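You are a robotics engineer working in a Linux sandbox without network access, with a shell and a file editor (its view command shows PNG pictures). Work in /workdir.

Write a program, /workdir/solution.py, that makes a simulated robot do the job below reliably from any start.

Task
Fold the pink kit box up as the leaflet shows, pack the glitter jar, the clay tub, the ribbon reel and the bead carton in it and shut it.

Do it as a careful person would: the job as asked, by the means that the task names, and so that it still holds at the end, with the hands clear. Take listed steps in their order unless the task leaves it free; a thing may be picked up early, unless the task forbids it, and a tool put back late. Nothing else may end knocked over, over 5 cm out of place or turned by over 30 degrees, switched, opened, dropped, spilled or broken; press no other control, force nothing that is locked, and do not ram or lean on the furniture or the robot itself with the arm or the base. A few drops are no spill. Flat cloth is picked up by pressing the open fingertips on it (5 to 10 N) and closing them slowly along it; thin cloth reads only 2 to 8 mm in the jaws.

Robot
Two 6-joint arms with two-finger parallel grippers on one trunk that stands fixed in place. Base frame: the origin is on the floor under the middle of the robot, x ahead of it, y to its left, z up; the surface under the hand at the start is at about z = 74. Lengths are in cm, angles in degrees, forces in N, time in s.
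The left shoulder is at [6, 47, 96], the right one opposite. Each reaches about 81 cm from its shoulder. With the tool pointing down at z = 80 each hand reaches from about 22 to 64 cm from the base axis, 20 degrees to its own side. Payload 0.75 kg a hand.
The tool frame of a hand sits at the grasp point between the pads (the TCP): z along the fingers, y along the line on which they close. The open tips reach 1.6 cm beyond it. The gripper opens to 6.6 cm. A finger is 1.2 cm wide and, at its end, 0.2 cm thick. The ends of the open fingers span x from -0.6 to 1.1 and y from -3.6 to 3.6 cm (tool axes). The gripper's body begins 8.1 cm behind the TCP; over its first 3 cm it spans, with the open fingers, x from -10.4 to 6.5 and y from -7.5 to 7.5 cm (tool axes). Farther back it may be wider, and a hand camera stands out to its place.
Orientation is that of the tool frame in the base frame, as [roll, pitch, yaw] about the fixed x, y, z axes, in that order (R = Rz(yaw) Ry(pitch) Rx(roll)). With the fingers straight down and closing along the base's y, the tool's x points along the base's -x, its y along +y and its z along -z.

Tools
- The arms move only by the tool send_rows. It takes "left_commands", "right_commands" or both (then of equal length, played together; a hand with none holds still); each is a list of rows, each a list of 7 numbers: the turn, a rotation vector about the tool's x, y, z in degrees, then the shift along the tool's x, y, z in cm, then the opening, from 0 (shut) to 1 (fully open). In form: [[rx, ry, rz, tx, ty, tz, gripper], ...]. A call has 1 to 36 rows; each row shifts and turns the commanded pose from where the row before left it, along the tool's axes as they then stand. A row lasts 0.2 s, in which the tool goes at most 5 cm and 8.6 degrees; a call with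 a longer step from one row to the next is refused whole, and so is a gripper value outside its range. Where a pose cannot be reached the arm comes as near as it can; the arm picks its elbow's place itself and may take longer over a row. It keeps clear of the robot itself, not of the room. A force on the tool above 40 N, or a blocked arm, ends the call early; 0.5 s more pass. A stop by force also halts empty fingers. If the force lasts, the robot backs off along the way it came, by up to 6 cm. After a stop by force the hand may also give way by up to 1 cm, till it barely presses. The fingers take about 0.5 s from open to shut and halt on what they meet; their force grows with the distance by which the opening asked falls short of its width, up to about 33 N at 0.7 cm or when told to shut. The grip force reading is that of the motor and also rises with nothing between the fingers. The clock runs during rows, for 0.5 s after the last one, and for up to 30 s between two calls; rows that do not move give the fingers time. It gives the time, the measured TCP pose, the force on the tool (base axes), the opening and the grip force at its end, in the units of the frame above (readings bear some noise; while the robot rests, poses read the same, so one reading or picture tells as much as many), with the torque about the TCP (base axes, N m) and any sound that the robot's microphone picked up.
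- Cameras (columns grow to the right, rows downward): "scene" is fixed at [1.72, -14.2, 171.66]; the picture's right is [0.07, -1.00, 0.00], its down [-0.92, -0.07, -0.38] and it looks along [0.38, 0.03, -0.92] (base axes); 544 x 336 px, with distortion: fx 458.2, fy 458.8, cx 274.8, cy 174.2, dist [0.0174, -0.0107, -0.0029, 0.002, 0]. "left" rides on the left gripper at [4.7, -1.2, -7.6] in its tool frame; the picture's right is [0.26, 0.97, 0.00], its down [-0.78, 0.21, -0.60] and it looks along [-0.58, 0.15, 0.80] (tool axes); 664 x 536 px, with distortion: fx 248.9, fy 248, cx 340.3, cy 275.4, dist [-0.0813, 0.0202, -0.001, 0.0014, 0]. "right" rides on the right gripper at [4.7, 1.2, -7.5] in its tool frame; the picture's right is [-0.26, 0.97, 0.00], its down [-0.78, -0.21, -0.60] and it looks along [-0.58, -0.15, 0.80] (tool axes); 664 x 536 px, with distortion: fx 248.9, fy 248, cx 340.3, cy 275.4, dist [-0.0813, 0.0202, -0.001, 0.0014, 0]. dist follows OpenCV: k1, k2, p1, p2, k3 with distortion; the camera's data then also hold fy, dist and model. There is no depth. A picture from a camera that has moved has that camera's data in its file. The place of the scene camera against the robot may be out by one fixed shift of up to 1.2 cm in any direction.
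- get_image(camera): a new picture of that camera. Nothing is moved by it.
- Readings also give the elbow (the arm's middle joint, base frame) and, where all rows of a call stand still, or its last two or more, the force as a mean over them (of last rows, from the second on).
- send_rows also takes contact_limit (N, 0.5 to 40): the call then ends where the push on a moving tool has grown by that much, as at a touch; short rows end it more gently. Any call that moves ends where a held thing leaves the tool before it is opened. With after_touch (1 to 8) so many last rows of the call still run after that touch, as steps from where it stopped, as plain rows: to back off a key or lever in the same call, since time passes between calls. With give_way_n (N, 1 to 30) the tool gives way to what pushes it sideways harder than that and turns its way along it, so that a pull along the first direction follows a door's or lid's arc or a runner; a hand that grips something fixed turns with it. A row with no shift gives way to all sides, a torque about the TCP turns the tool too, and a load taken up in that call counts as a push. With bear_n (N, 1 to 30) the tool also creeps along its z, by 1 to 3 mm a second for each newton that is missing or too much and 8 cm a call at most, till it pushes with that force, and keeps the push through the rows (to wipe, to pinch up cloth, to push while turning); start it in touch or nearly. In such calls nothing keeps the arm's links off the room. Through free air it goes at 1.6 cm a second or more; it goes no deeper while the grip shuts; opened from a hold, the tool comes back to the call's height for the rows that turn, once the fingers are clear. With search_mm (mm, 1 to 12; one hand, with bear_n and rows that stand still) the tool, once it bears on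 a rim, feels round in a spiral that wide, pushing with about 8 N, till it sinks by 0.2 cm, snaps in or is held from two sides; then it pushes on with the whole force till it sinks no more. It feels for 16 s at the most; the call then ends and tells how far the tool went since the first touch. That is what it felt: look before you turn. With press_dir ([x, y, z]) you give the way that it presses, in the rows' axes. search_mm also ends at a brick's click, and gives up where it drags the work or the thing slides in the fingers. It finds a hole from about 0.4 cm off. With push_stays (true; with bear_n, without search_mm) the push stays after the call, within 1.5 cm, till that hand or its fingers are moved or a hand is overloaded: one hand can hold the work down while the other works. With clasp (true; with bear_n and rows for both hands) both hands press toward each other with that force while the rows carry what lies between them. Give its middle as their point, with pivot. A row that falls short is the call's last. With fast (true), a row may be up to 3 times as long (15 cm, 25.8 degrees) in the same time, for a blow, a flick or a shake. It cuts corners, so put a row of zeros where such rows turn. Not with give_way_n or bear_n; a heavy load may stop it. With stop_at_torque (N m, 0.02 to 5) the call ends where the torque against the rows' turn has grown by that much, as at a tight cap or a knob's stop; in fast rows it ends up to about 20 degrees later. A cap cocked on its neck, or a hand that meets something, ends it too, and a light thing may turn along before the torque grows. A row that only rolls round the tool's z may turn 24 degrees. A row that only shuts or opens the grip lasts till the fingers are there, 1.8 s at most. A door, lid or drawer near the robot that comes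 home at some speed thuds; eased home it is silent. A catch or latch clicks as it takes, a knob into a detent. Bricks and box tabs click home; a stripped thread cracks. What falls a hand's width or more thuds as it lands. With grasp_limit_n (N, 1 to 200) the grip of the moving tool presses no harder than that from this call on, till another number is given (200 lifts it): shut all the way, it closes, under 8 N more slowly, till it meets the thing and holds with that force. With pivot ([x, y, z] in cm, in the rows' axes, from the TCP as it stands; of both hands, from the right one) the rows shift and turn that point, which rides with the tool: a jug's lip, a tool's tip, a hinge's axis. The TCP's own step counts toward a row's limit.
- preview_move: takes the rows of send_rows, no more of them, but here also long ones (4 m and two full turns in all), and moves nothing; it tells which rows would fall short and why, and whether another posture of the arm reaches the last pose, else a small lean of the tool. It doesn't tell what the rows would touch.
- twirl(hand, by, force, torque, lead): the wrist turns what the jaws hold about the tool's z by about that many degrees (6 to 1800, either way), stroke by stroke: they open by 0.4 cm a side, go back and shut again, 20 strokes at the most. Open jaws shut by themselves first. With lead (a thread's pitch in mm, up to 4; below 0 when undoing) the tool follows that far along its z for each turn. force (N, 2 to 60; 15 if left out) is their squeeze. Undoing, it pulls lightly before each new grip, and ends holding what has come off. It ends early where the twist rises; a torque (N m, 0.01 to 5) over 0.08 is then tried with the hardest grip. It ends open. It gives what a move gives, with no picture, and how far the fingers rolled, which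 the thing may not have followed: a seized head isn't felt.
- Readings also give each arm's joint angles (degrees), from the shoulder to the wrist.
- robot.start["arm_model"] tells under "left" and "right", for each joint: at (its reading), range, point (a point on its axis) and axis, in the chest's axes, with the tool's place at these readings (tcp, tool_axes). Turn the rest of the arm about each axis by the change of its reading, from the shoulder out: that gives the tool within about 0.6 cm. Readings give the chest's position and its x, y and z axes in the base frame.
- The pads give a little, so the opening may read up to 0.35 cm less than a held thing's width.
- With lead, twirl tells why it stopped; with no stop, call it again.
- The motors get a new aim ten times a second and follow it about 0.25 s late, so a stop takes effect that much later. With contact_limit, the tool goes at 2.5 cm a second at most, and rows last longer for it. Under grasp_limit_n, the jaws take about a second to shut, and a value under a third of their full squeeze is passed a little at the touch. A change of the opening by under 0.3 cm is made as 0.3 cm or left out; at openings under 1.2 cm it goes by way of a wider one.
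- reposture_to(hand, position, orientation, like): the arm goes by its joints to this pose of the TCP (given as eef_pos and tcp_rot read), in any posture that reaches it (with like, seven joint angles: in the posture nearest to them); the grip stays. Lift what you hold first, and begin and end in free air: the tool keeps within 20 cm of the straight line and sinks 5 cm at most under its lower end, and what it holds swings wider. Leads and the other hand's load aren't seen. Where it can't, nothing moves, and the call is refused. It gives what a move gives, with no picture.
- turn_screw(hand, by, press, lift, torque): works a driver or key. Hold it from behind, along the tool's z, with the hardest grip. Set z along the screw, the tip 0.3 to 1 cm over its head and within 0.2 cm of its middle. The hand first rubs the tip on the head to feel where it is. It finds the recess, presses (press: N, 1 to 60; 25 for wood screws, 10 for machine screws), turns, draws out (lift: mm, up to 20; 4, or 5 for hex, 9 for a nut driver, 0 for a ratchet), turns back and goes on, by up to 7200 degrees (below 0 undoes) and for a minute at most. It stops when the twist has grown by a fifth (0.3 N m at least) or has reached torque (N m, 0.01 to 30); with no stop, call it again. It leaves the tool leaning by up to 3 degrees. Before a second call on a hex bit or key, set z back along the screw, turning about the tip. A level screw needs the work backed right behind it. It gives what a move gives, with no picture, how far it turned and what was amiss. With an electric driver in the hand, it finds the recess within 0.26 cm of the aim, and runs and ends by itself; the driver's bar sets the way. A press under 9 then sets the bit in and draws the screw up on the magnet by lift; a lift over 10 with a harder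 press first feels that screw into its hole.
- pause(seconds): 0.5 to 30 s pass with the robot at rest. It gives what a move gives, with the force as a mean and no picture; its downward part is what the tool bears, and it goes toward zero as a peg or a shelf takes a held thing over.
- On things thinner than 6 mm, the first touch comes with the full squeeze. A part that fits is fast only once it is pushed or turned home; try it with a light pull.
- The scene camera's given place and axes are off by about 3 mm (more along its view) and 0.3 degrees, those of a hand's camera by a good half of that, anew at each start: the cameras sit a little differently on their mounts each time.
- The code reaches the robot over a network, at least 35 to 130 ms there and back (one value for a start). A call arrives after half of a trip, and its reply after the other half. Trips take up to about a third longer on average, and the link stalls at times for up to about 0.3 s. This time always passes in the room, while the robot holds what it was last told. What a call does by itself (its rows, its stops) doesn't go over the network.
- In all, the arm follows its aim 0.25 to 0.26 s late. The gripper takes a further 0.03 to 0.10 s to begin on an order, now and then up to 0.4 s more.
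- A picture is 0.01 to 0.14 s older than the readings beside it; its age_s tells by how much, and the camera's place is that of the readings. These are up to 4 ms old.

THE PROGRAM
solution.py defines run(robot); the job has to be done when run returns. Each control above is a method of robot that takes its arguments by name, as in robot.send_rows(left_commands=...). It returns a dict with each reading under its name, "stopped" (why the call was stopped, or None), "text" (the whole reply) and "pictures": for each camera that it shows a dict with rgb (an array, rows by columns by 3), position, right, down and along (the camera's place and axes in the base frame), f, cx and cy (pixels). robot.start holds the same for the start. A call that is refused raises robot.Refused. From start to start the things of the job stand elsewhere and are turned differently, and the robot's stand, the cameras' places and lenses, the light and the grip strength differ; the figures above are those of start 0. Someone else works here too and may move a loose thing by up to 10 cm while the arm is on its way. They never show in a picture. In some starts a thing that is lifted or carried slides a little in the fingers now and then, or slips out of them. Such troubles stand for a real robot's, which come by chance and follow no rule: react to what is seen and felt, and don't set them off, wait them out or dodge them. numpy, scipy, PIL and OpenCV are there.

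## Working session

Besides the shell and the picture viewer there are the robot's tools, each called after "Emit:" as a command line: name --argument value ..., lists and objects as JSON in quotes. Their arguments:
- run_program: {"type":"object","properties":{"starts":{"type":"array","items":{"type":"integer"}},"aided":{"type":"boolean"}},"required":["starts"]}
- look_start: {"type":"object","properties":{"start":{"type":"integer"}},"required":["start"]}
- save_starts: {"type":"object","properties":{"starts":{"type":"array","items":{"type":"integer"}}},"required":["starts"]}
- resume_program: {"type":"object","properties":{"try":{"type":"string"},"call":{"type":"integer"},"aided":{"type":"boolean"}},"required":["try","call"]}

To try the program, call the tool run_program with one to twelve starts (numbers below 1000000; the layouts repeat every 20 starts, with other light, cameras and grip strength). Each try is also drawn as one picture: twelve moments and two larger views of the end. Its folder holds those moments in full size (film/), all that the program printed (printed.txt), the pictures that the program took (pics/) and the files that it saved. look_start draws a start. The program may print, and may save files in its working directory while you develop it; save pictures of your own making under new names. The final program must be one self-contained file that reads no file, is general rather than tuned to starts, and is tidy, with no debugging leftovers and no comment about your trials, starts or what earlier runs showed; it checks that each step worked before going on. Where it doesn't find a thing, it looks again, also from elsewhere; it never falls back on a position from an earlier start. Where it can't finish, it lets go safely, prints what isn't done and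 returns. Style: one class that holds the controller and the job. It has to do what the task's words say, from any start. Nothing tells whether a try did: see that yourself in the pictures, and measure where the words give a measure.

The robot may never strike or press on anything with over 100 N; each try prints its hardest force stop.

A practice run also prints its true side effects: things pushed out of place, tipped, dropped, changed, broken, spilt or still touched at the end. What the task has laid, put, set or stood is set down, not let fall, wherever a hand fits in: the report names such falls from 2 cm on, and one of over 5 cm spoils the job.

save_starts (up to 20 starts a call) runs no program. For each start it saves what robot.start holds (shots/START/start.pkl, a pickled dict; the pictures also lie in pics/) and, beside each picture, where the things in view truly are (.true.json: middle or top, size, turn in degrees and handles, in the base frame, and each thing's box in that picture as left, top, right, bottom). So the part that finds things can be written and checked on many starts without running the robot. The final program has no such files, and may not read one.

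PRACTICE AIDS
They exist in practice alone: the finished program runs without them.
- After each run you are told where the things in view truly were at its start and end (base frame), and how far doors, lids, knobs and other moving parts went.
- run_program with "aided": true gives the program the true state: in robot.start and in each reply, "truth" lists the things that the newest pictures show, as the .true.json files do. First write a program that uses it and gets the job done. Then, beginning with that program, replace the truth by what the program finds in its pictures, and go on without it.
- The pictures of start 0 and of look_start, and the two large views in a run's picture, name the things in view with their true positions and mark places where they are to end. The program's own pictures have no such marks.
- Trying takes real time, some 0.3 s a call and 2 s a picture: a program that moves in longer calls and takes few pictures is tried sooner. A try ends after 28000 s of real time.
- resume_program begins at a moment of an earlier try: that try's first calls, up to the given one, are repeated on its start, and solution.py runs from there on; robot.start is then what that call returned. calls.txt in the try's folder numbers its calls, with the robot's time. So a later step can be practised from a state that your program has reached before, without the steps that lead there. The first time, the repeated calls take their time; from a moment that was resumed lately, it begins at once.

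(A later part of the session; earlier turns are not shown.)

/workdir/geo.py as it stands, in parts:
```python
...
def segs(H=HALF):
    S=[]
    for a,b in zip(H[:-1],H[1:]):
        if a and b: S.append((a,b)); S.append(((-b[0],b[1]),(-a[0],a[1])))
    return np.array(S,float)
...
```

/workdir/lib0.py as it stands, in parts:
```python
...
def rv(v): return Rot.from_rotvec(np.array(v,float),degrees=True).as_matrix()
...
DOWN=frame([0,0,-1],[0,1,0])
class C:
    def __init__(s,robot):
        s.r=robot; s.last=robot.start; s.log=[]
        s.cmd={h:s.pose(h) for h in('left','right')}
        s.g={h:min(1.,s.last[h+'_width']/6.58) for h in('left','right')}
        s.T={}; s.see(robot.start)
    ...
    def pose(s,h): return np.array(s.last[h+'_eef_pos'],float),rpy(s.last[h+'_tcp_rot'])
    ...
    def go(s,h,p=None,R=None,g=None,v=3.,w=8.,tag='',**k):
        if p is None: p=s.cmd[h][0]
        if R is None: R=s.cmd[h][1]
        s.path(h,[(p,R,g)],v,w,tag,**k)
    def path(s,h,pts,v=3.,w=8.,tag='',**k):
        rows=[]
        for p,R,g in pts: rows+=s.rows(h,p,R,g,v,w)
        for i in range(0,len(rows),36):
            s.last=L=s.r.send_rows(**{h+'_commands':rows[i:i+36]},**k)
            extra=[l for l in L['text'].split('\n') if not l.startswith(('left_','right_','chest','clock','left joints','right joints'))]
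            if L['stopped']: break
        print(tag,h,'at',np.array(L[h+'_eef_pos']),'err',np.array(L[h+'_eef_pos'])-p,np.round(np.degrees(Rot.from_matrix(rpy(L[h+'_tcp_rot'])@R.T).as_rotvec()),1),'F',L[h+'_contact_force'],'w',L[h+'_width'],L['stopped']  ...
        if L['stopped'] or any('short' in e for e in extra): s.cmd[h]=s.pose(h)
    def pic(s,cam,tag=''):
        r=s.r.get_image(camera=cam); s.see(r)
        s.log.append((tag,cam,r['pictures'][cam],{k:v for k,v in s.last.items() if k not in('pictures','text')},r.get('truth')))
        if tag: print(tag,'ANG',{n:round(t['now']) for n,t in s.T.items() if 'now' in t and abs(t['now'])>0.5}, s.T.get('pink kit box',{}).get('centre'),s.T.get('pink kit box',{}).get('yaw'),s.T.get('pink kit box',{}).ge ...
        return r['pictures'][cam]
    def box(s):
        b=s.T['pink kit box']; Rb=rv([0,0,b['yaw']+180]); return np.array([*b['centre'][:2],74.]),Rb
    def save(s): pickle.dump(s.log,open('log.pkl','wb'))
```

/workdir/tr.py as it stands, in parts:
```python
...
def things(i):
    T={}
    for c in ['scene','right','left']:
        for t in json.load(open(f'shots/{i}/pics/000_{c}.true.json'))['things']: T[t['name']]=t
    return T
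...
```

View /workdir/v/a.png

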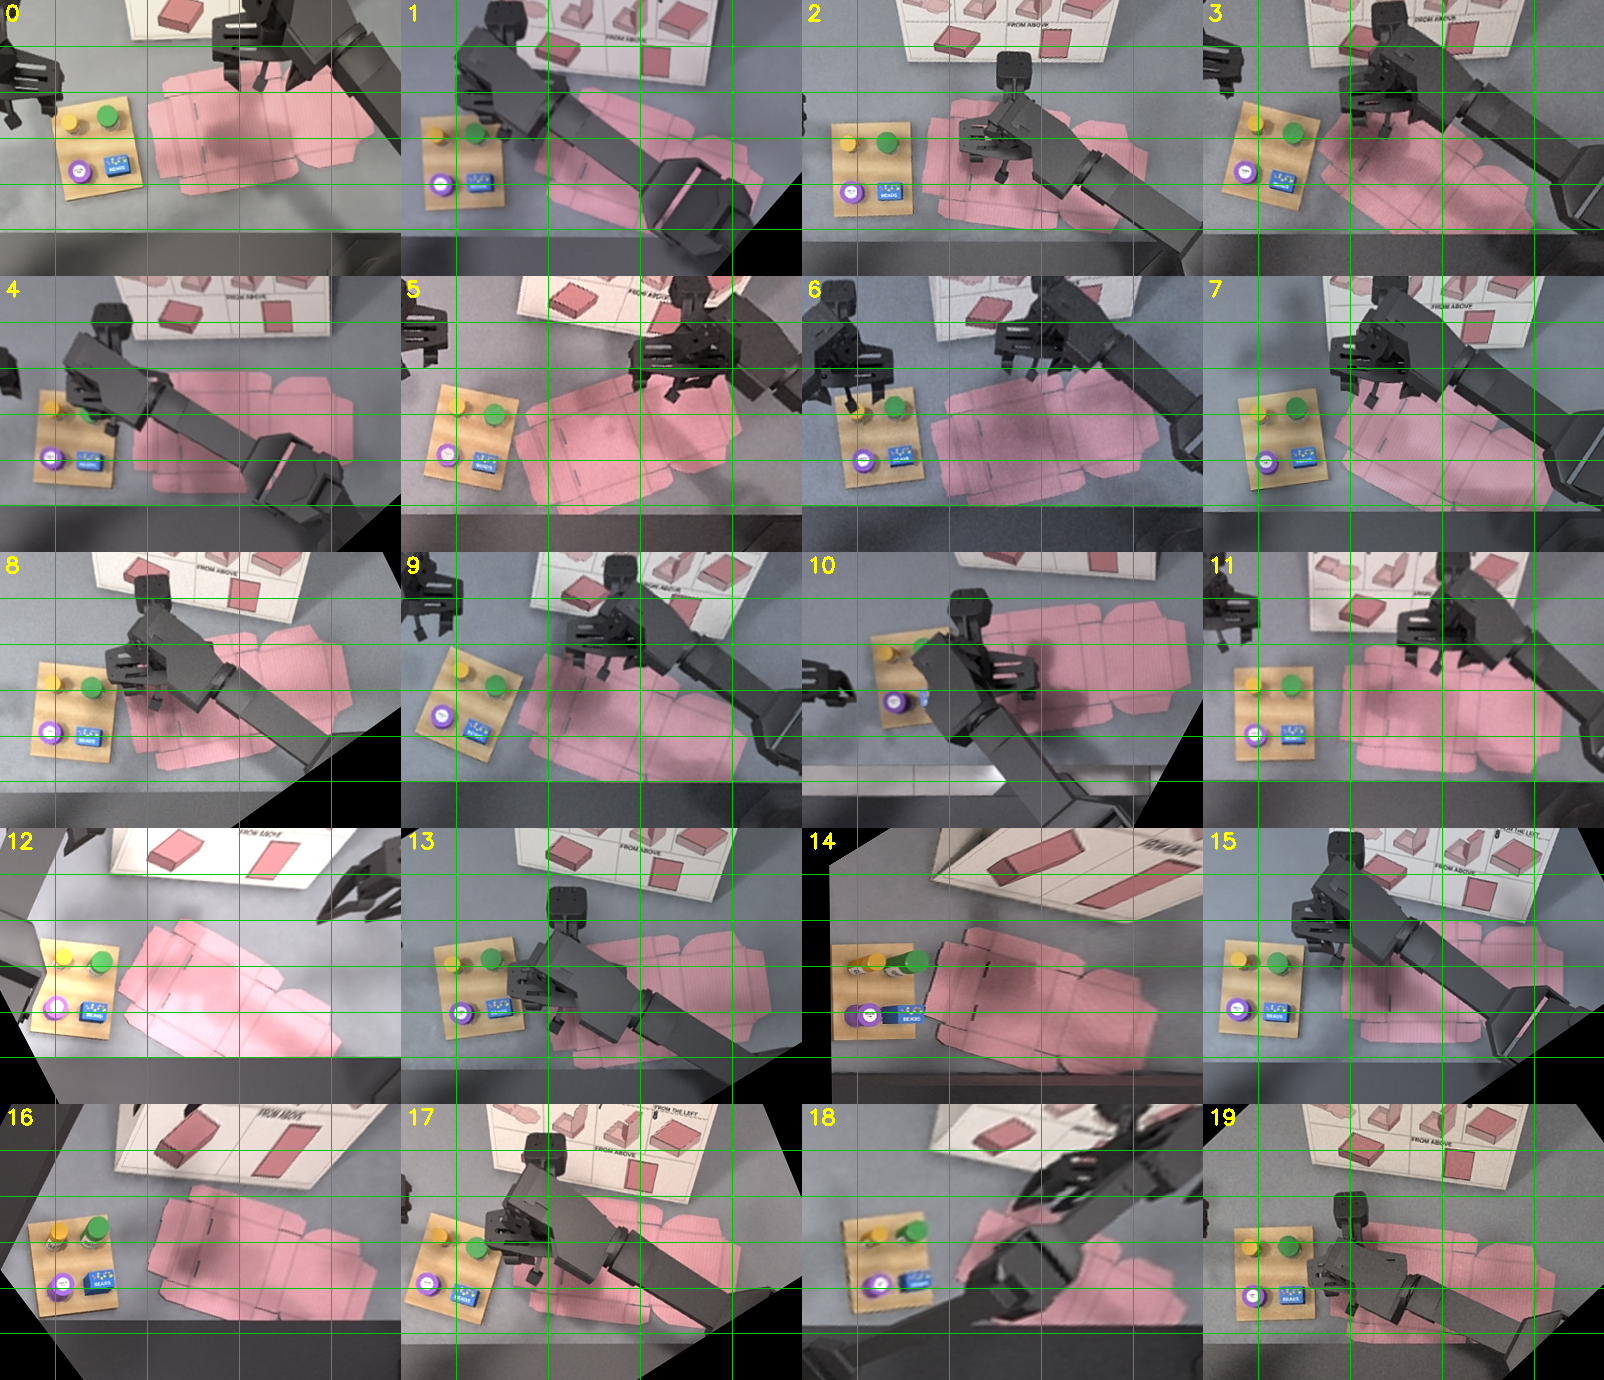

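```bash
cd /workdir; python3 - <<'E'
s=open('lib0.py').read()
s=s.replace("        if L['stopped'] or any('short' in e for e in extra): s.cmd[h]=s.pose(h)","        s.moves.append((h,s.cmd[h],{k:v for k,v in L.items() if k not in('pictures','truth')}))\n        if L['stopped'] or any('short' in e or 'reach' in e for e in extra): s.cmd[h]=s.pose(h)")
s=s.replace("s.log=[]","s.log=[]; s.moves=[]").replace("pickle.dump(s.log,open('log.pkl','wb'))","pickle.dump(s.log,open('log.pkl','wb')); pickle.dump((s.r.start['arm_model'],s.moves),open('moves.pkl','wb'))")
open('lib0.py','w').write(s)
E
cat > e2.py <<'E'
def run(robot):
    c=C(robot); o,B=c.box(); rng=np.random.default_rng(0)
    c.go('left',[28,28,98],DOWN)
    for h in ('right','left'):
        for k in range(14):
            if h=='right':
                p=np.array([rng.uniform(30,42),rng.uniform(-32,-12),rng.uniform(82,90)])
                R=rv([*rng.uniform(-22,22,2),0])@rv([0,0,rng.uniform(-90,90)])@DOWN
            else:
                p=np.array([rng.uniform(30,40),rng.uniform(-12,0),rng.uniform(84,90)])
                R=rv([-35+rng.uniform(-5,5),-17+rng.uniform(-10,10),0])@rv([0,0,rng.uniform(-130,0)])@DOWN
            c.go(h,p,R); c.pic(h)
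            for j in range(3):
                p=p+rng.normal(0,.6,3); R=rv(rng.normal(0,2,3))@R
                c.go(h,p,R,v=.5)
            c.go(h,p,R); c.pic(h)
        if h=='right': c.go(h,[28,-48,100],DOWN)
    c.save()
E
cat lib0.py e2.py > solution.py
```

```text
(no output)
```

Emit:
run_program --starts '[4,2,15]' --aided true

```text
start 4: the program ran to its end; ended at 184 s after 198 calls; force stops 0; side effects: none; picture: runs/004_start4/film.png
truly, at the start (base frame, cm): pink kit box middle [35.5, -13.9, 74.1], turned -180.0 degrees; glitter jar middle [39.1, 19.3, 76.5], turned -94.0 degrees; pink kit box inside top [35.5, -14.1, 74.3], turned -180.0 degrees; clay tub middle [38.5, 11.3, 76.4], turned -94.0 degrees; ribbon reel middle [29.1, 20.0, 75.9], turned -94.0 degrees; bead carton middle [28.5, 12.1, 76.0], turned -94.0 degrees; kit goods board middle [33.8, 15.7, 74.4], turned -94.0 degrees; pink kit box right side middle [24.6, -14.0, 74.1], turned to 0.0 degrees (shut 90.0, open 0.0); pink kit box right front ear middle [24.5, -3.8, 74.1], turned to -0.0 degrees (shut 90.0, open 0.0); pink kit box front wall middle [35.4, -4.0, 74.1], turned to -0.0 degrees (shut 90.0, open 0.0); pink kit box inner wall middle [35.4, 1.2, 74.1], turned to 0.0 degrees (shut 90.0, open 0.0); pink kit box wall top middle [35.4, -1.4, 74.1], turned to -0.0 degrees (shut 90.0, open 0.0); pink kit box right back ear middle [24.6, -23.8, 74.1], turned to 0.0 degrees (shut 90.0, open 0.0); pink kit box back wall middle [35.5, -23.8, 74.1], turned to -0.0 degrees (shut 90.0, open 0.0); pink kit box left side middle [46.4, -13.8, 74.1], turned to 0.0 degrees (shut 90.0, open 0.0); pink kit box left front ear middle [46.3, -3.6, 74.1], turned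 to -0.0 degrees (shut 90.0, open 0.0)
truly, at the end (base frame, cm): pink kit box middle [35.5, -13.9, 74.1], turned -180.0 degrees; pink kit box inside top [35.5, -14.1, 74.3], turned -180.0 degrees; clay tub middle [38.5, 11.3, 76.4], turned -94.0 degrees; ribbon reel middle [29.1, 20.0, 75.9], turned -94.0 degrees; bead carton middle [28.5, 12.1, 76.0], turned -94.0 degrees; pink kit box front wall middle [35.4, -4.0, 74.1], turned to -0.0 degrees (shut 90.0, open 0.0); pink kit box wall top middle [35.4, -1.4, 74.1], turned to -0.0 degrees (shut 90.0, open 0.0); pink kit box left front ear middle [46.3, -3.6, 74.1], turned to -0.0 degrees (shut 90.0, open 0.0); pink kit box left side middle [46.4, -13.8, 74.1], turned to 0.0 degrees (shut 90.0, open 0.0); pink kit box inner wall middle [35.4, 1.2, 74.1], turned to 0.0 degrees (shut 90.0, open 0.0); pink kit box right front ear middle [24.5, -3.8, 74.1], turned to -0.0 degrees (shut 90.0, open 0.0); pink kit box right side middle [24.6, -14.0, 74.1], turned to 0.0 degrees (shut 90.0, open 0.0); pink kit box back wall middle [35.5, -23.8, 74.1], turned to -0.0 degrees (shut 90.0, open 0.0); pink kit box left back ear middle [46.4, -23.7, 74.1], turned to 0.0 degrees (shut 90.0, open 0.0); pink kit box right back ear middle [24.6, -23.8, 74.1], turned to 0.0 degrees (shut 90.0, open 0.0); kit goods board middle [33.8, 15.7, 74.4], turned -94.0 degrees
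truly, parts that move: pink kit box right side turns from 90 (shut) to 0 (open) degrees: 0 at the start, 0 to 0 on the way, 0 at the end; pink kit box right front ear turns from 90 (shut) to 0 (open) degrees: -0 at the start, -0 to -0 on the way, -0 at the end; pink kit box front wall turns from 90 (shut) to 0 (open) degrees: -0 at the start, -0 to -0 on the way, -0 at the end; pink kit box inner wall turns from 90 (shut) to 0 (open) degrees: 0 at the start, 0 to 0 on the way, 0 at the end; pink kit box wall top turns from 90 (shut) to 0 (open) degrees: -0 at the start, -0 to -0 on the way, -0 at the end; pink kit box right back ear turns from 90 (shut) to 0 (open) degrees: 0 at the start, 0 to 0 on the way, 0 at the end; pink kit box back wall turns from 90 (shut) to 0 (open) degrees: -0 at the start, -0 to -0 on the way, -0 at the end; pink kit box left side turns from 90 (shut) to 0 (open) degrees: 0 at the start, 0 to 0 on the way, 0 at the end
.7] w 6.61  156.9 
 left at [ 31.14 -10.24  84.42] err [ 0.19 -0.14 -0.12] [ 0.6 -0.3 -0.6] F [2.0, -2.2, 0.0] w 6.61  158.0 
 left at [ 30.67 -10.03  84.21] err [ 0.23  0.29 -0.41] [ 0.5  0.1 -0.3] F [-1.2, 3.9, -0.9] w 6.61  159.0 
 left at [31.31 -9.7  84.2 ] err [ 0.05  0.3  -1.06] [ 1.2 -0.2 -0.4] F [0.4, -2.0, -2.0] w 6.61  160.1 
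 left at [31.31 -9.72 84.23] err [ 0.05  0.28 -1.03] [ 1.2 -0.1 -0.4] F [1.3, -2.5, -1.0] w 6.61  160.9 
 left at [30.72 -7.92 87.89] err [-0.12  0.2  -1.68] [ 1.6  0.4 -0.3] F [0.9, -1.1, -3.7] w 6.61  162.6 
 left at [30.83 -8.52 89.17] err [-0.05  0.02 -1.19] [ 1.3  0.5 -0.4] F [3.7, -7.0, -1.2] w 6.61  163.7 
 left at [30.92 -8.7  89.25] err [ 0.1   0.32 -0.59] [ 0.9  0.5 -0.3] F [-0.8, 3.2, -0.2] w 6.61  164.6 
 left at [30.32 -9.23 89.02] err [ 0.41  0.12 -0.85] [0.6 0.  0.2] F [2.5, -5.5, -0.9] w 6.61  165.6 
 left at [30.31 -9.23 89.02] err [ 0.4   0.12 -0.85] [0.6 0.1 0.2] F [2.9, -5.1, -0.5] w 6.61  166.4 
 left at [31.26 -6.78 86.51] err [ 0.07  0.1  -1.23] [ 1.3  0.6 -0.3] F [3.4, -7.8, -2.9] w 6.61  168.2 
 left at [31.2  -5.5  86.71] err [ 0.15  0.01 -1.2 ] [ 0.9  0.1 -0.1] F [3.2, -6.5, -3.5] w 6.61  169.6 
 left at [30.51 -5.6  86.87] err [ 0.26  0.17 -1.2 ] [ 1.1  0.2 -0. ] F [2.5, -7.0, -2.1] w 6.61  170.6 
 left at [30.41 -6.23 86.94] err [0.32 0.   0.33] [-0.2 -0.4 -0.2] F [0.6, -1.5, 0.5] w 6.61  172.0 
 left at [30.42 -6.22 86.92] err [0.33 0.01 0.31] [-0.3 -0.4 -0.1] F [0.7, -1.4, 1.5] w 6.61  172.8 
 left at [32.54 -3.18 84.8 ] err [ 0.31 -0.26  0.1 ] [ 0.1 -0.8 -0.3] F [0.9, -1.9, 0.3] w 6.61  174.2 
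 left at [32.39 -3.74 84.54] err [0.15 0.24 0.03] [ 0.   0.1 -0.1] F [-3.0, 4.5, 2.2] w 6.61  175.5 
 left at [33.04 -3.67 84.97] err [0.05 0.09 0.15] [-0.1 -0.5 -0.1] F [-3.0, 4.8, 0.5] w 6.61  176.4 
 left at [33.83 -3.65 84.63] err [0.1  0.15 0.13] [-0.  -0.1 -0. ] F [-2.9, 4.8, 1.4] w 6.61  177.4 
 left at [33.86 -3.66 84.64] err [0.13 0.14 0.14] [-0.  -0.2  0. ] F [-3.7, 5.1, 0.8] w 6.61  178.2 
 left at [37.67 -6.23 84.88] err [-0.14  0.06  0.1 ] [ 0.4  0.2 -0.2] F [-3.5, 5.1, 2.5] w 6.61  179.8 
 left at [37.46 -6.61 85.51] err [-0.04  0.01 -0.09] [ 0.1 -0.  -0.4] F [-4.1, 5.1, -0.3] w 6.61  180.9 
 left at [38.2  -6.94 85.39] err [0.25 0.09 0.2 ] [-0.1 -0.   0.1] F [-3.1, 6.9, 1.1] w 6.61  181.9 
 left at [39.69 -7.89 84.84] err [0.31 0.15 0.1 ] [-0.2 -0.2  0.1] F [-2.6, 6.4, 1.1] w 6.61  183.2 
 left at [39.68 -7.92 84.81] err [0.3  0.12 0.07] [-0.1 -0.3  0.1] F [-3.7, 6.3, 0.9] w 6.61  184.0

start 2: the program ran to its end; ended at 180 s after 198 calls; force stops 0; side effects: none; picture: runs/004_start2/film.png
truly, at the start (base frame, cm): pink kit box middle [34.2, -12.4, 74.1], turned 173.0 degrees; glitter jar middle [38.0, 20.3, 76.5], turned -88.0 degrees; pink kit box inside top [34.2, -12.6, 74.3], turned 173.0 degrees; clay tub middle [38.3, 12.3, 76.4], turned -88.0 degrees; ribbon reel middle [28.0, 20.0, 75.9], turned -88.0 degrees; bead carton middle [28.3, 12.0, 76.0], turned -88.0 degrees; pink kit box right side middle [23.4, -11.1, 74.1], turned to 0.0 degrees (shut 90.0, open 0.0); pink kit box front wall middle [35.5, -2.6, 74.1], turned to -0.0 degrees (shut 90.0, open 0.0); pink kit box back wall middle [33.0, -22.3, 74.1], turned to -0.0 degrees (shut 90.0, open 0.0); pink kit box wall top middle [35.8, 0.0, 74.1],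 turned to -0.0 degrees (shut 90.0, open 0.0); pink kit box left side middle [45.0, -13.8, 74.1], turned to 0.0 degrees (shut 90.0, open 0.0); pink kit box right front ear middle [24.7, -1.0, 74.1], turned to -0.0 degrees (shut 90.0, open 0.0); pink kit box right back ear middle [22.2, -20.8, 74.1], turned to 0.0 degrees (shut 90.0, open 0.0); pink kit box inner wall middle [36.1, 2.5, 74.1], turned to 0.0 degrees (shut 90.0, open 0.0); pink kit box left front ear middle [46.3, -3.7, 74.1], turned to -0.0 degrees (shut 90.0, open 0.0); pink kit box left back ear middle [43.8, -23.6, 74.1], turned to 0.0 degrees (shut 90.0, open 0.0)
truly, at the end (base frame, cm): pink kit box middle [34.2, -12.4, 74.1], turned 173.0 degrees; glitter jar middle [38.0, 20.3, 76.5], turned -88.0 degrees; pink kit box inside top [34.2, -12.6, 74.3], turned 173.0 degrees; ribbon reel middle [28.0, 20.0, 75.9], turned -88.0 degrees; bead carton middle [28.3, 12.0, 76.0], turned -88.0 degrees; pink kit box left front ear middle [46.3, -3.7, 74.1], turned to -0.0 degrees (shut 90.0, open 0.0); pink kit box front wall middle [35.5, -2.6, 74.1], turned to -0.0 degrees (shut 90.0, open 0.0); pink kit box wall top middle [35.8, 0.0, 74.1], turned to -0.0 degrees (shut 90.0, open 0.0); pink kit box left side middle [45.0, -13.8, 74.1], turned to 0.0 degrees (shut 90.0, open 0.0); pink kit box inner wall middle [36.1, 2.5, 74.1], turned to 0.0 degrees (shut 90.0, open 0.0); pink kit box right front ear middle [24.7, -1.0, 74.1], turned to -0.0 degrees (shut 90.0, open 0.0); pink kit box left back ear middle [43.8, -23.6, 74.1], turned to 0.0 degrees (shut 90.0, open 0.0); pink kit box back wall middle [33.0, -22.3, 74.1], turned to -0.0 degrees (shut 90.0, open 0.0); pink kit box right side middle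 [23.4, -11.1, 74.1], turned to 0.0 degrees (shut 90.0, open 0.0); leaflet middle [65.9, -12.4, 87.3], turned -90.0 degrees; pink kit box right back ear middle [22.2, -20.8, 74.1], turned to 0.0 degrees (shut 90.0, open 0.0)
truly, parts that move: pink kit box right side turns from 90 (shut) to 0 (open) degrees: 0 at the start, 0 to 0 on the way, 0 at the end; pink kit box front wall turns from 90 (shut) to 0 (open) degrees: -0 at the start, -0 to -0 on the way, -0 at the end; pink kit box back wall turns from 90 (shut) to 0 (open) degrees: -0 at the start, -0 to -0 on the way, -0 at the end; pink kit box wall top turns from 90 (shut) to 0 (open) degrees: -0 at the start, -0 to -0 on the way, -0 at the end; pink kit box left side turns from 90 (shut) to 0 (open) degrees: 0 at the start, 0 to 0 on the way, 0 at the end; pink kit box right front ear turns from 90 (shut) to 0 (open) degrees: -0 at the start, -0 to -0 on the way, -0 at the end; pink kit box right back ear turns from 90 (shut) to 0 (open) degrees: 0 at the start, 0 to 0 on the way, 0 at the end; pink kit box inner wall turns from 90 (shut) to 0 (open) degrees: 0 at the start, 0 to 0 on the way, 0 at the end
 1.0] w 6.59  153.1 
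 left at [ 31.09 -10.16  84.12] err [ 0.14 -0.06 -0.42] [ 1.  -0.4 -0.5] F [2.2, -2.7, 0.5] w 6.59  154.2 
 left at [ 30.68 -10.01  83.96] err [ 0.24  0.31 -0.66] [ 0.8 -0.1 -0.1] F [-2.0, 4.3, 0.1] w 6.59  155.1 
 left at [31.15 -9.71 83.97] err [-0.11  0.29 -1.29] [ 1.5 -0.  -0.5] F [-1.6, 0.8, -2.2] w 6.59  156.5 
 left at [31.23 -9.68 84.04] err [-0.03  0.32 -1.22] [ 1.4  0.1 -0.4] F [0.2, 0.3, -2.7] w 6.59  157.3 
 left at [30.83 -7.7  87.72] err [-0.01  0.42 -1.85] [ 1.8  0.2 -0.1] F [0.3, -0.5, -4.9] w 6.59  159.1 
 left at [31.05 -8.37 88.93] err [ 0.17  0.17 -1.43] [ 1.7  0.2 -0.2] F [3.5, -8.1, -1.0] w 6.59  160.1 
 left at [31.05 -8.67 89.01] err [ 0.23  0.35 -0.83] [ 1.   0.2 -0.2] F [0.2, 0.1, 0.0] w 6.59  161.1 
 left at [30.34 -9.12 88.69] err [ 0.43  0.23 -1.18] [1.2 0.1 0.1] F [3.5, -5.4, -0.4] w 6.59  162.1 
 left at [30.29 -9.14 88.69] err [ 0.38  0.21 -1.18] [1.2 0.1 0.1] F [2.3, -4.8, -0.9] w 6.59  162.8 
 left at [31.28 -6.75 86.42] err [ 0.09  0.13 -1.32] [1.3 0.6 0.1] F [4.1, -6.7, -2.5] w 6.59  164.4 
 left at [31.19 -5.5  86.71] err [ 0.14  0.01 -1.2 ] [ 1.1  0.  -0.4] F [3.5, -6.1, -2.5] w 6.59  165.8 
 left at [30.59 -5.66 86.98] err [ 0.34  0.11 -1.09] [1.3 0.1 0.2] F [3.2, -6.3, -2.3] w 6.59  166.8 
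 left at [30.59 -6.23 86.94] err [0.5  0.   0.33] [ 0.1 -0.5 -0.1] F [1.0, 0.3, 3.0] w 6.59  168.1 
 left at [30.59 -6.23 86.92] err [0.5  0.   0.31] [ 0.1 -0.5 -0. ] F [-0.4, 0.2, 2.0] w 6.59  168.9 
 left at [32.56 -2.99 84.55] err [ 0.33 -0.07 -0.15] [ 0.3 -0.6 -0.4] F [2.2, -2.0, 0.6] w 6.59  170.3 
 left at [32.4  -3.6  84.39] err [ 0.16  0.38 -0.12] [0.4 0.2 0.2] F [-1.7, 4.9, 1.7] w 6.59  171.6 
 left at [32.96 -3.6  84.81] err [-0.03  0.16 -0.01] [ 0.  -0.5  0. ] F [-3.2, 5.7, 0.2] w 6.59  172.5 
 left at [33.71 -3.73 84.48] err [-0.02  0.07 -0.02] [ 0.3 -0.2 -0. ] F [-2.8, 4.7, 1.2] w 6.59  173.5 
 left at [33.71 -3.73 84.48] err [-0.02  0.07 -0.02] [ 0.3 -0.3 -0. ] F [-1.6, 4.1, 1.0] w 6.59  174.3 
 left at [37.78 -6.11 84.66] err [-0.03  0.18 -0.12] [ 0.4 -0.1 -0.2] F [-3.2, 5.1, 1.4] w 6.59  175.9 
 left at [37.61 -6.58 85.5 ] err [ 0.11  0.04 -0.1 ] [ 0.3 -0.4 -0.3] F [-4.1, 5.3, 0.4] w 6.59  176.9 
 left at [38.28 -6.8  85.22] err [0.33 0.23 0.03] [ 0.2 -0.3  0.2] F [-2.9, 6.4, -0.2] w 6.59  177.9 
 left at [39.75 -7.78 84.77] err [0.37 0.26 0.03] [ 0.  -0.4  0.1] F [-3.0, 6.9, 0.7] w 6.59  179.2 
 left at [39.75 -7.77 84.78] err [0.37 0.27 0.04] [ 0.  -0.3  0.2] F [-3.5, 7.4, 0.6] w 6.59  180.0

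start 15: the program ran to its end; ended at 179 s after 198 calls; force stops 0; side effects: none; picture: runs/004_start15/film.png
truly, at the start (base frame, cm): pink kit box middle [35.8, -15.7, 74.1], turned 180.0 degrees; glitter jar middle [39.3, 22.4, 76.5], turned -94.0 degrees; pink kit box inside top [35.8, -15.8, 74.3], turned 180.0 degrees; clay tub middle [38.7, 14.4, 76.4], turned -94.0 degrees; ribbon reel middle [29.3, 23.1, 75.9], turned -94.0 degrees; bead carton middle [28.7, 15.1, 76.0], turned -94.0 degrees; pink kit box front wall middle [35.8, -5.7, 74.1], turned to -0.0 degrees (shut 90.0, open 0.0); pink kit box wall top middle [35.8, -3.1, 74.1], turned to -0.0 degrees (shut 90.0, open 0.0); pink kit box inner wall middle [35.9, -0.6, 74.1], turned to 0.0 degrees (shut 90.0, open 0.0); pink kit box right front ear middle [24.9, -5.4, 74.1], turned to -0.0 degrees (shut 90.0, open 0.0); pink kit box left front ear middle [46.7, -5.5, 74.1], turned to -0.0 degrees (shut 90.0, open 0.0); pink kit box right side middle [24.9, -15.6, 74.1], turned to 0.0 degrees (shut 90.0, open 0.0); kit goods board middle [34.0, 18.7, 74.4], turned -94.0 degrees; pink kit box left side middle [46.7, -15.7, 74.1], turned to 0.0 degrees (shut 90.0, open 0.0); pink kit box back wall middle [35.8, -25.6, 74.1], turned to -0.0 degrees (shut 90.0, open 0.0); pink kit box right back ear middle [24.9, -25.5, 74.1], turned to 0.0 degrees (shut 90.0, open 0.0)
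truly, at the end (base frame, cm): pink kit box middle [35.8, -15.7, 74.1], turned 180.0 degrees; glitter jar middle [39.3, 22.4, 76.5], turned -94.0 degrees; pink kit box inside top [35.8, -15.8, 74.3], turned 180.0 degrees; ribbon reel middle [29.3, 23.1, 75.9], turned -94.0 degrees; bead carton middle [28.7, 15.1, 76.0], turned -94.0 degrees; pink kit box front wall middle [35.8, -5.7, 74.1], turned to -0.0 degrees (shut 90.0, open 0.0); pink kit box wall top middle [35.8, -3.1, 74.1], turned to -0.0 degrees (shut 90.0, open 0.0); pink kit box left front ear middle [46.7, -5.5, 74.1], turned to -0.0 degrees (shut 90.0, open 0.0); pink kit box inner wall middle [35.9, -0.6, 74.1], turned to 0.0 degrees (shut 90.0, open 0.0); pink kit box left side middle [46.7, -15.7, 74.1], turned to 0.0 degrees (shut 90.0, open 0.0); pink kit box right front ear middle [24.9, -5.4, 74.1], turned to -0.0 degrees (shut 90.0, open 0.0); pink kit box right side middle [24.9, -15.6, 74.1], turned to 0.0 degrees (shut 90.0, open 0.0); pink kit box back wall middle [35.8, -25.6, 74.1], turned to -0.0 degrees (shut 90.0, open 0.0); pink kit box left back ear middle [46.6, -25.6, 74.1], turned to 0.0 degrees (shut 90.0, open 0.0); leaflet middle [61.9, -19.0, 87.3], turned -102.0 degrees; pink kit box right back ear middle [24.9, -25.5, 74.1], turned to 0.0 degrees (shut 90.0, open 0.0)
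truly, parts that move: pink kit box front wall turns from 90 (shut) to 0 (open) degrees: -0 at the start, -0 to -0 on the way, -0 at the end; pink kit box wall top turns from 90 (shut) to 0 (open) degrees: -0 at the start, -0 to -0 on the way, -0 at the end; pink kit box inner wall turns from 90 (shut) to 0 (open) degrees: 0 at the start, 0 to 0 on the way, 0 at the end; pink kit box right front ear turns from 90 (shut) to 0 (open) degrees: -0 at the start, -0 to -0 on the way, -0 at the end; pink kit box left front ear turns from 90 (shut) to 0 (open) degrees: -0 at the start, -0 to -0 on the way, -0 at the end; pink kit box right side turns from 90 (shut) to 0 (open) degrees: 0 at the start, 0 to 0 on the way, 0 at the end; pink kit box left side turns from 90 (shut) to 0 (open) degrees: 0 at the start, 0 to 0 on the way, 0 at the end; pink kit box back wall turns from 90 (shut) to 0 (open) degrees: -0 at the start, -0 to -0 on the way, -0 at the end
 F [-2.0, 5.5, 0.9] w 6.6  153.2 
 left at [ 31.1  -10.16  84.09] err [ 0.15 -0.06 -0.45] [ 0.7 -0.4 -0.3] F [1.5, -3.0, 0.0] w 6.6  154.2 
 left at [30.66 -9.98 83.86] err [ 0.22  0.34 -0.76] [ 0.7  0.2 -0.1] F [-1.3, 3.1, -1.0] w 6.6  155.2 
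 left at [31.34 -9.64 83.94] err [ 0.08  0.36 -1.32] [ 1.4  0.  -0.3] F [-0.6, -0.2, -1.8] w 6.6  156.3 
 left at [31.35 -9.65 83.98] err [ 0.09  0.35 -1.28] [ 1.3  0.2 -0.1] F [-0.3, 1.5, -2.5] w 6.6  157.1 
 left at [30.8  -7.79 87.63] err [-0.04  0.33 -1.94] [ 2.   0.2 -0.4] F [0.0, -1.2, -4.2] w 6.6  158.7 
 left at [30.99 -8.36 88.91] err [ 0.11  0.18 -1.45] [ 1.5  0.3 -0.1] F [3.2, -6.6, -1.9] w 6.6  159.9 
 left at [30.93 -8.61 88.99] err [ 0.11  0.41 -0.85] [ 1.1  0.4 -0.2] F [-0.3, 1.8, -0.9] w 6.6  160.8 
 left at [30.28 -9.2  88.93] err [ 0.37  0.15 -0.94] [ 1.2 -0.   0.2] F [2.0, -4.2, -1.1] w 6.6  161.9 
 left at [30.25 -9.21 88.94] err [ 0.34  0.14 -0.93] [1.1 0.1 0.3] F [3.2, -3.2, -1.1] w 6.6  162.7 
 left at [31.19 -6.82 86.48] err [ 0.    0.06 -1.26] [ 1.3  0.4 -0.1] F [3.4, -6.2, -2.4] w 6.6  164.3 
 left at [31.1  -5.42 86.69] err [ 0.05  0.09 -1.22] [ 0.9  0.1 -0.2] F [3.5, -7.2, -1.7] w 6.6  165.5 
 left at [30.5  -5.56 86.74] err [ 0.25  0.21 -1.33] [1.4 0.3 0.1] F [3.4, -6.4, -1.0] w 6.6  166.4 
 left at [30.53 -6.22 86.98] err [0.44 0.01 0.37] [-0.  -0.4 -0.1] F [0.9, -0.1, 1.9] w 6.6  167.8 
 left at [30.51 -6.23 86.96] err [0.42 0.   0.35] [-0.  -0.4  0. ] F [0.8, -0.8, 2.5] w 6.6  168.6 
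 left at [32.46 -2.9  84.45] err [ 0.23  0.02 -0.25] [ 0.4 -0.3 -0.2] F [2.1, -2.0, 0.2] w 6.6  170.0 
 left at [32.45 -3.64 84.45] err [ 0.21  0.34 -0.06] [ 0.3  0.1 -0.2] F [-1.9, 4.9, 2.0] w 6.6  171.2 
 left at [33.09 -3.53 84.84] err [0.1  0.23 0.02] [ 0.2 -0.5 -0.2] F [-3.7, 4.5, 1.0] w 6.6  172.1 
 left at [33.65 -3.7  84.53] err [-0.08  0.1   0.03] [ 0.2 -0.2 -0.2] F [-2.9, 4.1, 1.3] w 6.6  173.1 
 left at [33.69 -3.71 84.49] err [-0.04  0.09 -0.01] [ 0.1 -0.2 -0.2] F [-2.4, 3.8, 1.4] w 6.6  173.8 
 left at [37.8  -6.14 84.73] err [-0.01  0.15 -0.05] [0.3 0.5 0.3] F [-1.6, 4.5, 1.7] w 6.6  175.3 
 left at [37.54 -6.46 85.36] err [ 0.04  0.16 -0.24] [ 0.4 -0.   0.1] F [-3.6, 3.1, 0.1] w 6.6  176.3 
 left at [38.24 -6.75 85.17] err [ 0.29  0.28 -0.02] [0.1 0.1 0.1] F [-2.5, 5.1, 0.5] w 6.6  177.2 
 left at [39.64 -7.74 84.66] err [ 0.26  0.3  -0.08] [-0.   0.1  0.2] F [-3.6, 6.7, 1.7] w 6.6  178.6 
 left at [39.69 -7.81 84.7 ] err [ 0.31  0.23 -0.04] [-0.  -0.   0.2] F [-3.0, 6.5, 0.3] w 6.6  179.4
```

```bash
cd /workdir; cat > kin.py <<'E'
import numpy as np
from scipy.spatial.transform import Rotation as Rot
J=[0,1,3,4,5,6]
def rv(v): return Rot.from_rotvec(np.array(v,float),degrees=True).as_matrix()
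def rpy(a): return Rot.from_euler('xyz',a,degrees=True).as_matrix()
class Kin:
    def __init__(s,m,chest=(0,0,96)):
        s.q0=np.array(m['at'])[J]; s.pt=np.array(m['point'])[J]+chest; s.ax=np.array(m['axis'])[J]; s.ax/=np.linalg.norm(s.ax,axis=1)[:,None]
        s.tcp=np.array(m['tcp'])+chest; U,_,V=np.linalg.svd(np.array(m['tool_axes']).T); s.R=U@V; s.rng=np.array(m['range'])[J]
    def fk(s,q):
        R=np.eye(3);t=np.zeros(3);A=[];P=[]
        for a,p,d in zip(s.ax,s.pt,q-s.q0):
            A.append(R@a);P.append(R@p+t); Ri=rv(a*d); t=t+R@(p-Ri@p); R=R@Ri
        p=R@s.tcp+t; A=np.array(A)
        return p,R@s.R,np.r_[np.cross(A,p-np.array(P)).T*np.pi/180,A.T]
    def ik(s,p,R,q):
        for _ in range(30):
            p1,R1,Jm=s.fk(q); e=np.r_[p-p1,np.degrees(Rot.from_matrix(R@R1.T).as_rotvec())]
            if abs(e).max()<1e-4: break
            d=np.linalg.solve(Jm.T@Jm+1e-6*np.eye(6),Jm.T@e); q=q+d*min(1,20/abs(d).max())
        return q
E
cat > t3.py <<'E'
from kin import *; from geo import *; import geo
import matplotlib
E
cat > t3.py <<'E'
from kin import *; from geo import *; from tr import things
np.set_printoptions(precision=2,suppress=True,linewidth=200)
H=[(0.0, 17.25), (3.15, 17.25), None, (3.15, 17.56), (6.45, 17.56), None, (6.45, 17.25), (8.1, 17.25), (8.38, 12.85), None, (8.95, 13.31), (11.97, 13.31), (12.97, 11.29), (12.97, 7.4), None, (13.16, 7.4), (13.16, -7.4), None, (12.97, -7.4), (12.97, -10.52), (11.96, -12.53), (8.95, -12.53), None, (8.2, -12.72), (9.57, -13.29), (10.66, -14.54), (11.9, -16.78), (11.9, -24.34), (8.2, -25.8), None, (7.72, -26.5), (6.58, -30.12), (0.0, -30.12)]
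for st in (4,2,15):
    am,M=pickle.load(open(f'runs/004_start{st}/moves.pkl','rb')); L=pickle.load(open(f'runs/004_start{st}/log.pkl','rb'))
    b=things(st)['pink kit box']; o=np.array([*b['centre'][:2],74]); B=rv([0,0,b['yaw']+180])
    for h in ('right','left'):
        k=Kin(am[h]); E=[];Tq=[];fe=[];D=[];qp=None
        for hh,(p,R),r in M:
            if hh!=h: continue
            if 'reach' in r['text'] or 'short' in r['text']: print([l for l in r['text'].split('\n') if 'reach' in l or 'short' in l]); continue
            q=np.array(r[h+'_joint angles'])[J]; pm,Rm=np.array(r[h+'_eef_pos']),rpy(r[h+'_tcp_rot']); p1,R1,Jm=k.fk(q); fe.append(np.r_[pm-p1,np.degrees(Rot.from_matrix(Rm@R1.T).as_rotvec())])
            qm=k.ik(pm,Rm,q); qc=k.ik(p,R,q); E.append(qc-qm); D.append(qm-qp if qp is not None else qm*0); qp=qm
            Tq.append(-(Jm[:3].T@np.array(r[h+'_contact_force'])*180/np.pi/100+Jm[3:].T@np.array(r[h+'_ft_torque'])))
        E=np.array(E);Tq=np.array(Tq);D=np.array(D)
        print(st,h,'fk err',np.abs(fe).max(0))
        print('  e when moving +',np.array([np.median(E[D[:,i]>.5,i]) for i in range(6)]),np.array([np.std(E[D[:,i]>.5,i]) for i in range(6)]))
        print('  e when moving -',np.array([np.median(E[D[:,i]<-.5,i]) for i in range(6)]),np.array([np.std(E[D[:,i]<-.5,i]) for i in range(6)]))
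        f=[np.polyfit(E[:,i],Tq[:,i],1) for i in range(6)]; print('  Nm/deg',np.array(f)[:,0],'off',np.array(f)[:,1],'res',np.array([np.std(Tq[:,i]-np.polyval(f[i],E[:,i])) for i in range(6)]))
        Q=[];TE=[]
        for l in L:
            if l[1]!=h: continue
            p=l[2]; R,t,n,e=fit(p,o,B,segs(H),ranges=(40,25,14,8,4,3,3)); K,_,R0,t0=cam(p); pm,Rm=np.array(l[3][h+'_eef_pos']),rpy(l[3][h+'_tcp_rot'])
            if n<170 or e>.3: continue
            q=np.array(l[3][h+'_joint angles'])[J]; dR=R@R0.T; pt=t+dR@(pm-t0)
            Q.append(k.ik(pt,dR@Rm,q)-k.ik(pm,Rm,q)); TE.append(np.r_[pt-pm,np.degrees(Rot.from_matrix(dR).as_rotvec())])
        print('  true-read joints',len(Q),np.median(Q,0),np.std(Q,0),'\n  cart',np.median(TE,0),np.std(TE,0))
        pickle.dump((Q,TE),open(f'v/cal_{st}_{h}.pkl','wb'))
E
python3 t3.py
```

```text
4 right fk err [0.06 0.06 0.06 0.14 0.11 0.12]
  e when moving + [ 0.04  0.42  0.48 -0.1   0.36  0.38] [0.1  0.13 0.29 0.23 0.27 0.24]
  e when moving - [-0.13 -0.93 -0.39 -0.4  -0.25  0.06] [0.09 0.22 0.24 0.27 0.21 0.32]
  Nm/deg [ 0.09  0.01  2.37  0.05 -1.08 -0.02] off [ 0.03 -0.13  0.07  0.    0.3   0.01] res [0.27 0.37 0.73 0.12 0.76 0.03]
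  true-read joints 25 [ 0.39  0.18 -0.43 -1.18  0.49  0.86] [0.11 0.14 0.24 0.15 0.2  0.2 ] 
  cart [ 0.1  -0.03  0.07 -1.04 -0.47  0.13] [0.1  0.06 0.08 0.22 0.35 0.13]
4 left fk err [0.07 0.05 0.11 0.15 0.12 0.12]
  e when moving + [0.17 0.28 0.45 0.55 0.02 0.28] [0.14 0.22 0.28 0.68 0.24 0.58]
  e when moving - [ 0.01 -1.48 -0.29 -0.14 -0.4   0.07] [0.15 0.13 0.3  0.54 0.31 0.62]
  Nm/deg [ 0.3   0.65  2.12  0.01 -0.65 -0.01] off [ 0.02 -0.08 -0.38  0.01 -0.1   0.  ] res [0.37 0.51 0.8  0.06 0.68 0.04]
  true-read joints 28 [-0.22 -0.7   0.46  1.26 -0.36 -0.7 ] [0.14 0.25 0.3  0.54 0.23 0.64] 
  cart [ 0.07  0.06  0.52 -0.84  0.21  0.3 ] [0.11 0.11 0.08 0.15 0.11 0.18]
2 right fk err [0.06 0.06 0.07 0.17 0.11 0.15]
  e when moving + [0.   0.5  0.53 0.35 0.38 0.2 ] [0.09 0.21 0.35 0.27 0.24 0.27]
  e when moving - [-0.26 -0.85 -0.61 -0.13 -0.3  -0.33] [0.15 0.3  0.23 0.3  0.25 0.26]
  Nm/deg [ 0.36 -0.01  2.41  0.09 -1.6  -0.02] off [ 0.09 -0.19  0.08  0.01  0.33  0.  ] res [0.38 0.39 0.69 0.12 0.73 0.03]
  true-read joints 24 [ 0.69 -1.56  1.75  0.46 -3.04  1.21] [0.28 0.34 0.46 0.23 0.29 0.42] 
  cart [-0.25  0.57  0.24  2.11 -1.82 -0.82] [0.19 0.24 0.17 0.58 0.35 0.43]
2 left fk err [0.05 0.06 0.07 0.11 0.11 0.13]
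  e when moving + [ 0.29  0.17  0.72  0.85 -0.05  0.05] [0.12 0.14 0.18 0.71 0.25 0.5 ]
  e when moving - [-0.05 -1.59 -0.29  0.25 -0.53 -0.18] [0.09 0.12 0.26 0.54 0.23 0.72]
  Nm/deg [ 0.88  0.51  2.37  0.02 -1.16 -0.01] off [-0.05 -0.07 -0.61 -0.01 -0.32 -0.  ] res [0.35 0.6  0.64 0.05 0.66 0.04]
  true-read joints 26 [-1.71  0.09 -0.12  2.65  2.47  2.92] [0.08 0.09 0.21 0.56 0.24 0.48] 
  cart [ 0.84  1.13 -0.42 -0.08  4.95  4.98] [0.14 0.11 0.1  0.3  0.3  0.31]
15 right fk err [0.05 0.06 0.06 0.14 0.14 0.12]
  e when moving + [0.1  0.63 0.27 0.07 0.46 0.42] [0.08 0.13 0.26 0.28 0.27 0.34]
  e when moving - [-0.12 -0.65 -0.76 -0.47 -0.08 -0.1 ] [0.24 0.2  0.21 0.28 0.19 0.23]
  Nm/deg [ 0.17 -0.08  2.83  0.06 -1.39 -0.01] off [ 0.03 -0.15  0.61  0.01  0.42  0.  ] res [0.35 0.33 0.63 0.12 0.78 0.03]
  true-read joints 25 [-1.18 -0.99  0.9   3.86 -0.92 -0.2 ] [0.25 0.23 0.36 0.33 0.48 0.37] 
  cart [-0.24  0.22  0.32  3.1   1.2  -3.1 ] [0.26 0.2  0.2  0.3  0.53 0.34]
15 left fk err [0.07 0.06 0.08 0.11 0.14 0.14]
  e when moving + [ 0.26  0.1   0.59  0.62 -0.    0.23] [0.13 0.08 0.19 0.6  0.24 0.61]
  e when moving - [ 0.03 -1.54 -0.2   0.22 -0.47 -0.36] [0.08 0.17 0.16 0.57 0.26 0.57]
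  Nm/deg [ 0.92  0.61  2.71  0.   -0.45 -0.02] off [-0.09  0.01 -0.45  0.01 -0.07  0.01] res [0.32 0.53 0.66 0.07 0.67 0.05]
  true-read joints 28 [-0.34 -1.28  1.97  0.36 -0.41  2.08] [0.2  0.15 0.33 0.68 0.25 0.8 ] 
  cart [-0.08  0.79  0.13 -0.42  1.53  2.17] [0.12 0.14 0.07 0.13 0.17 0.19]
```

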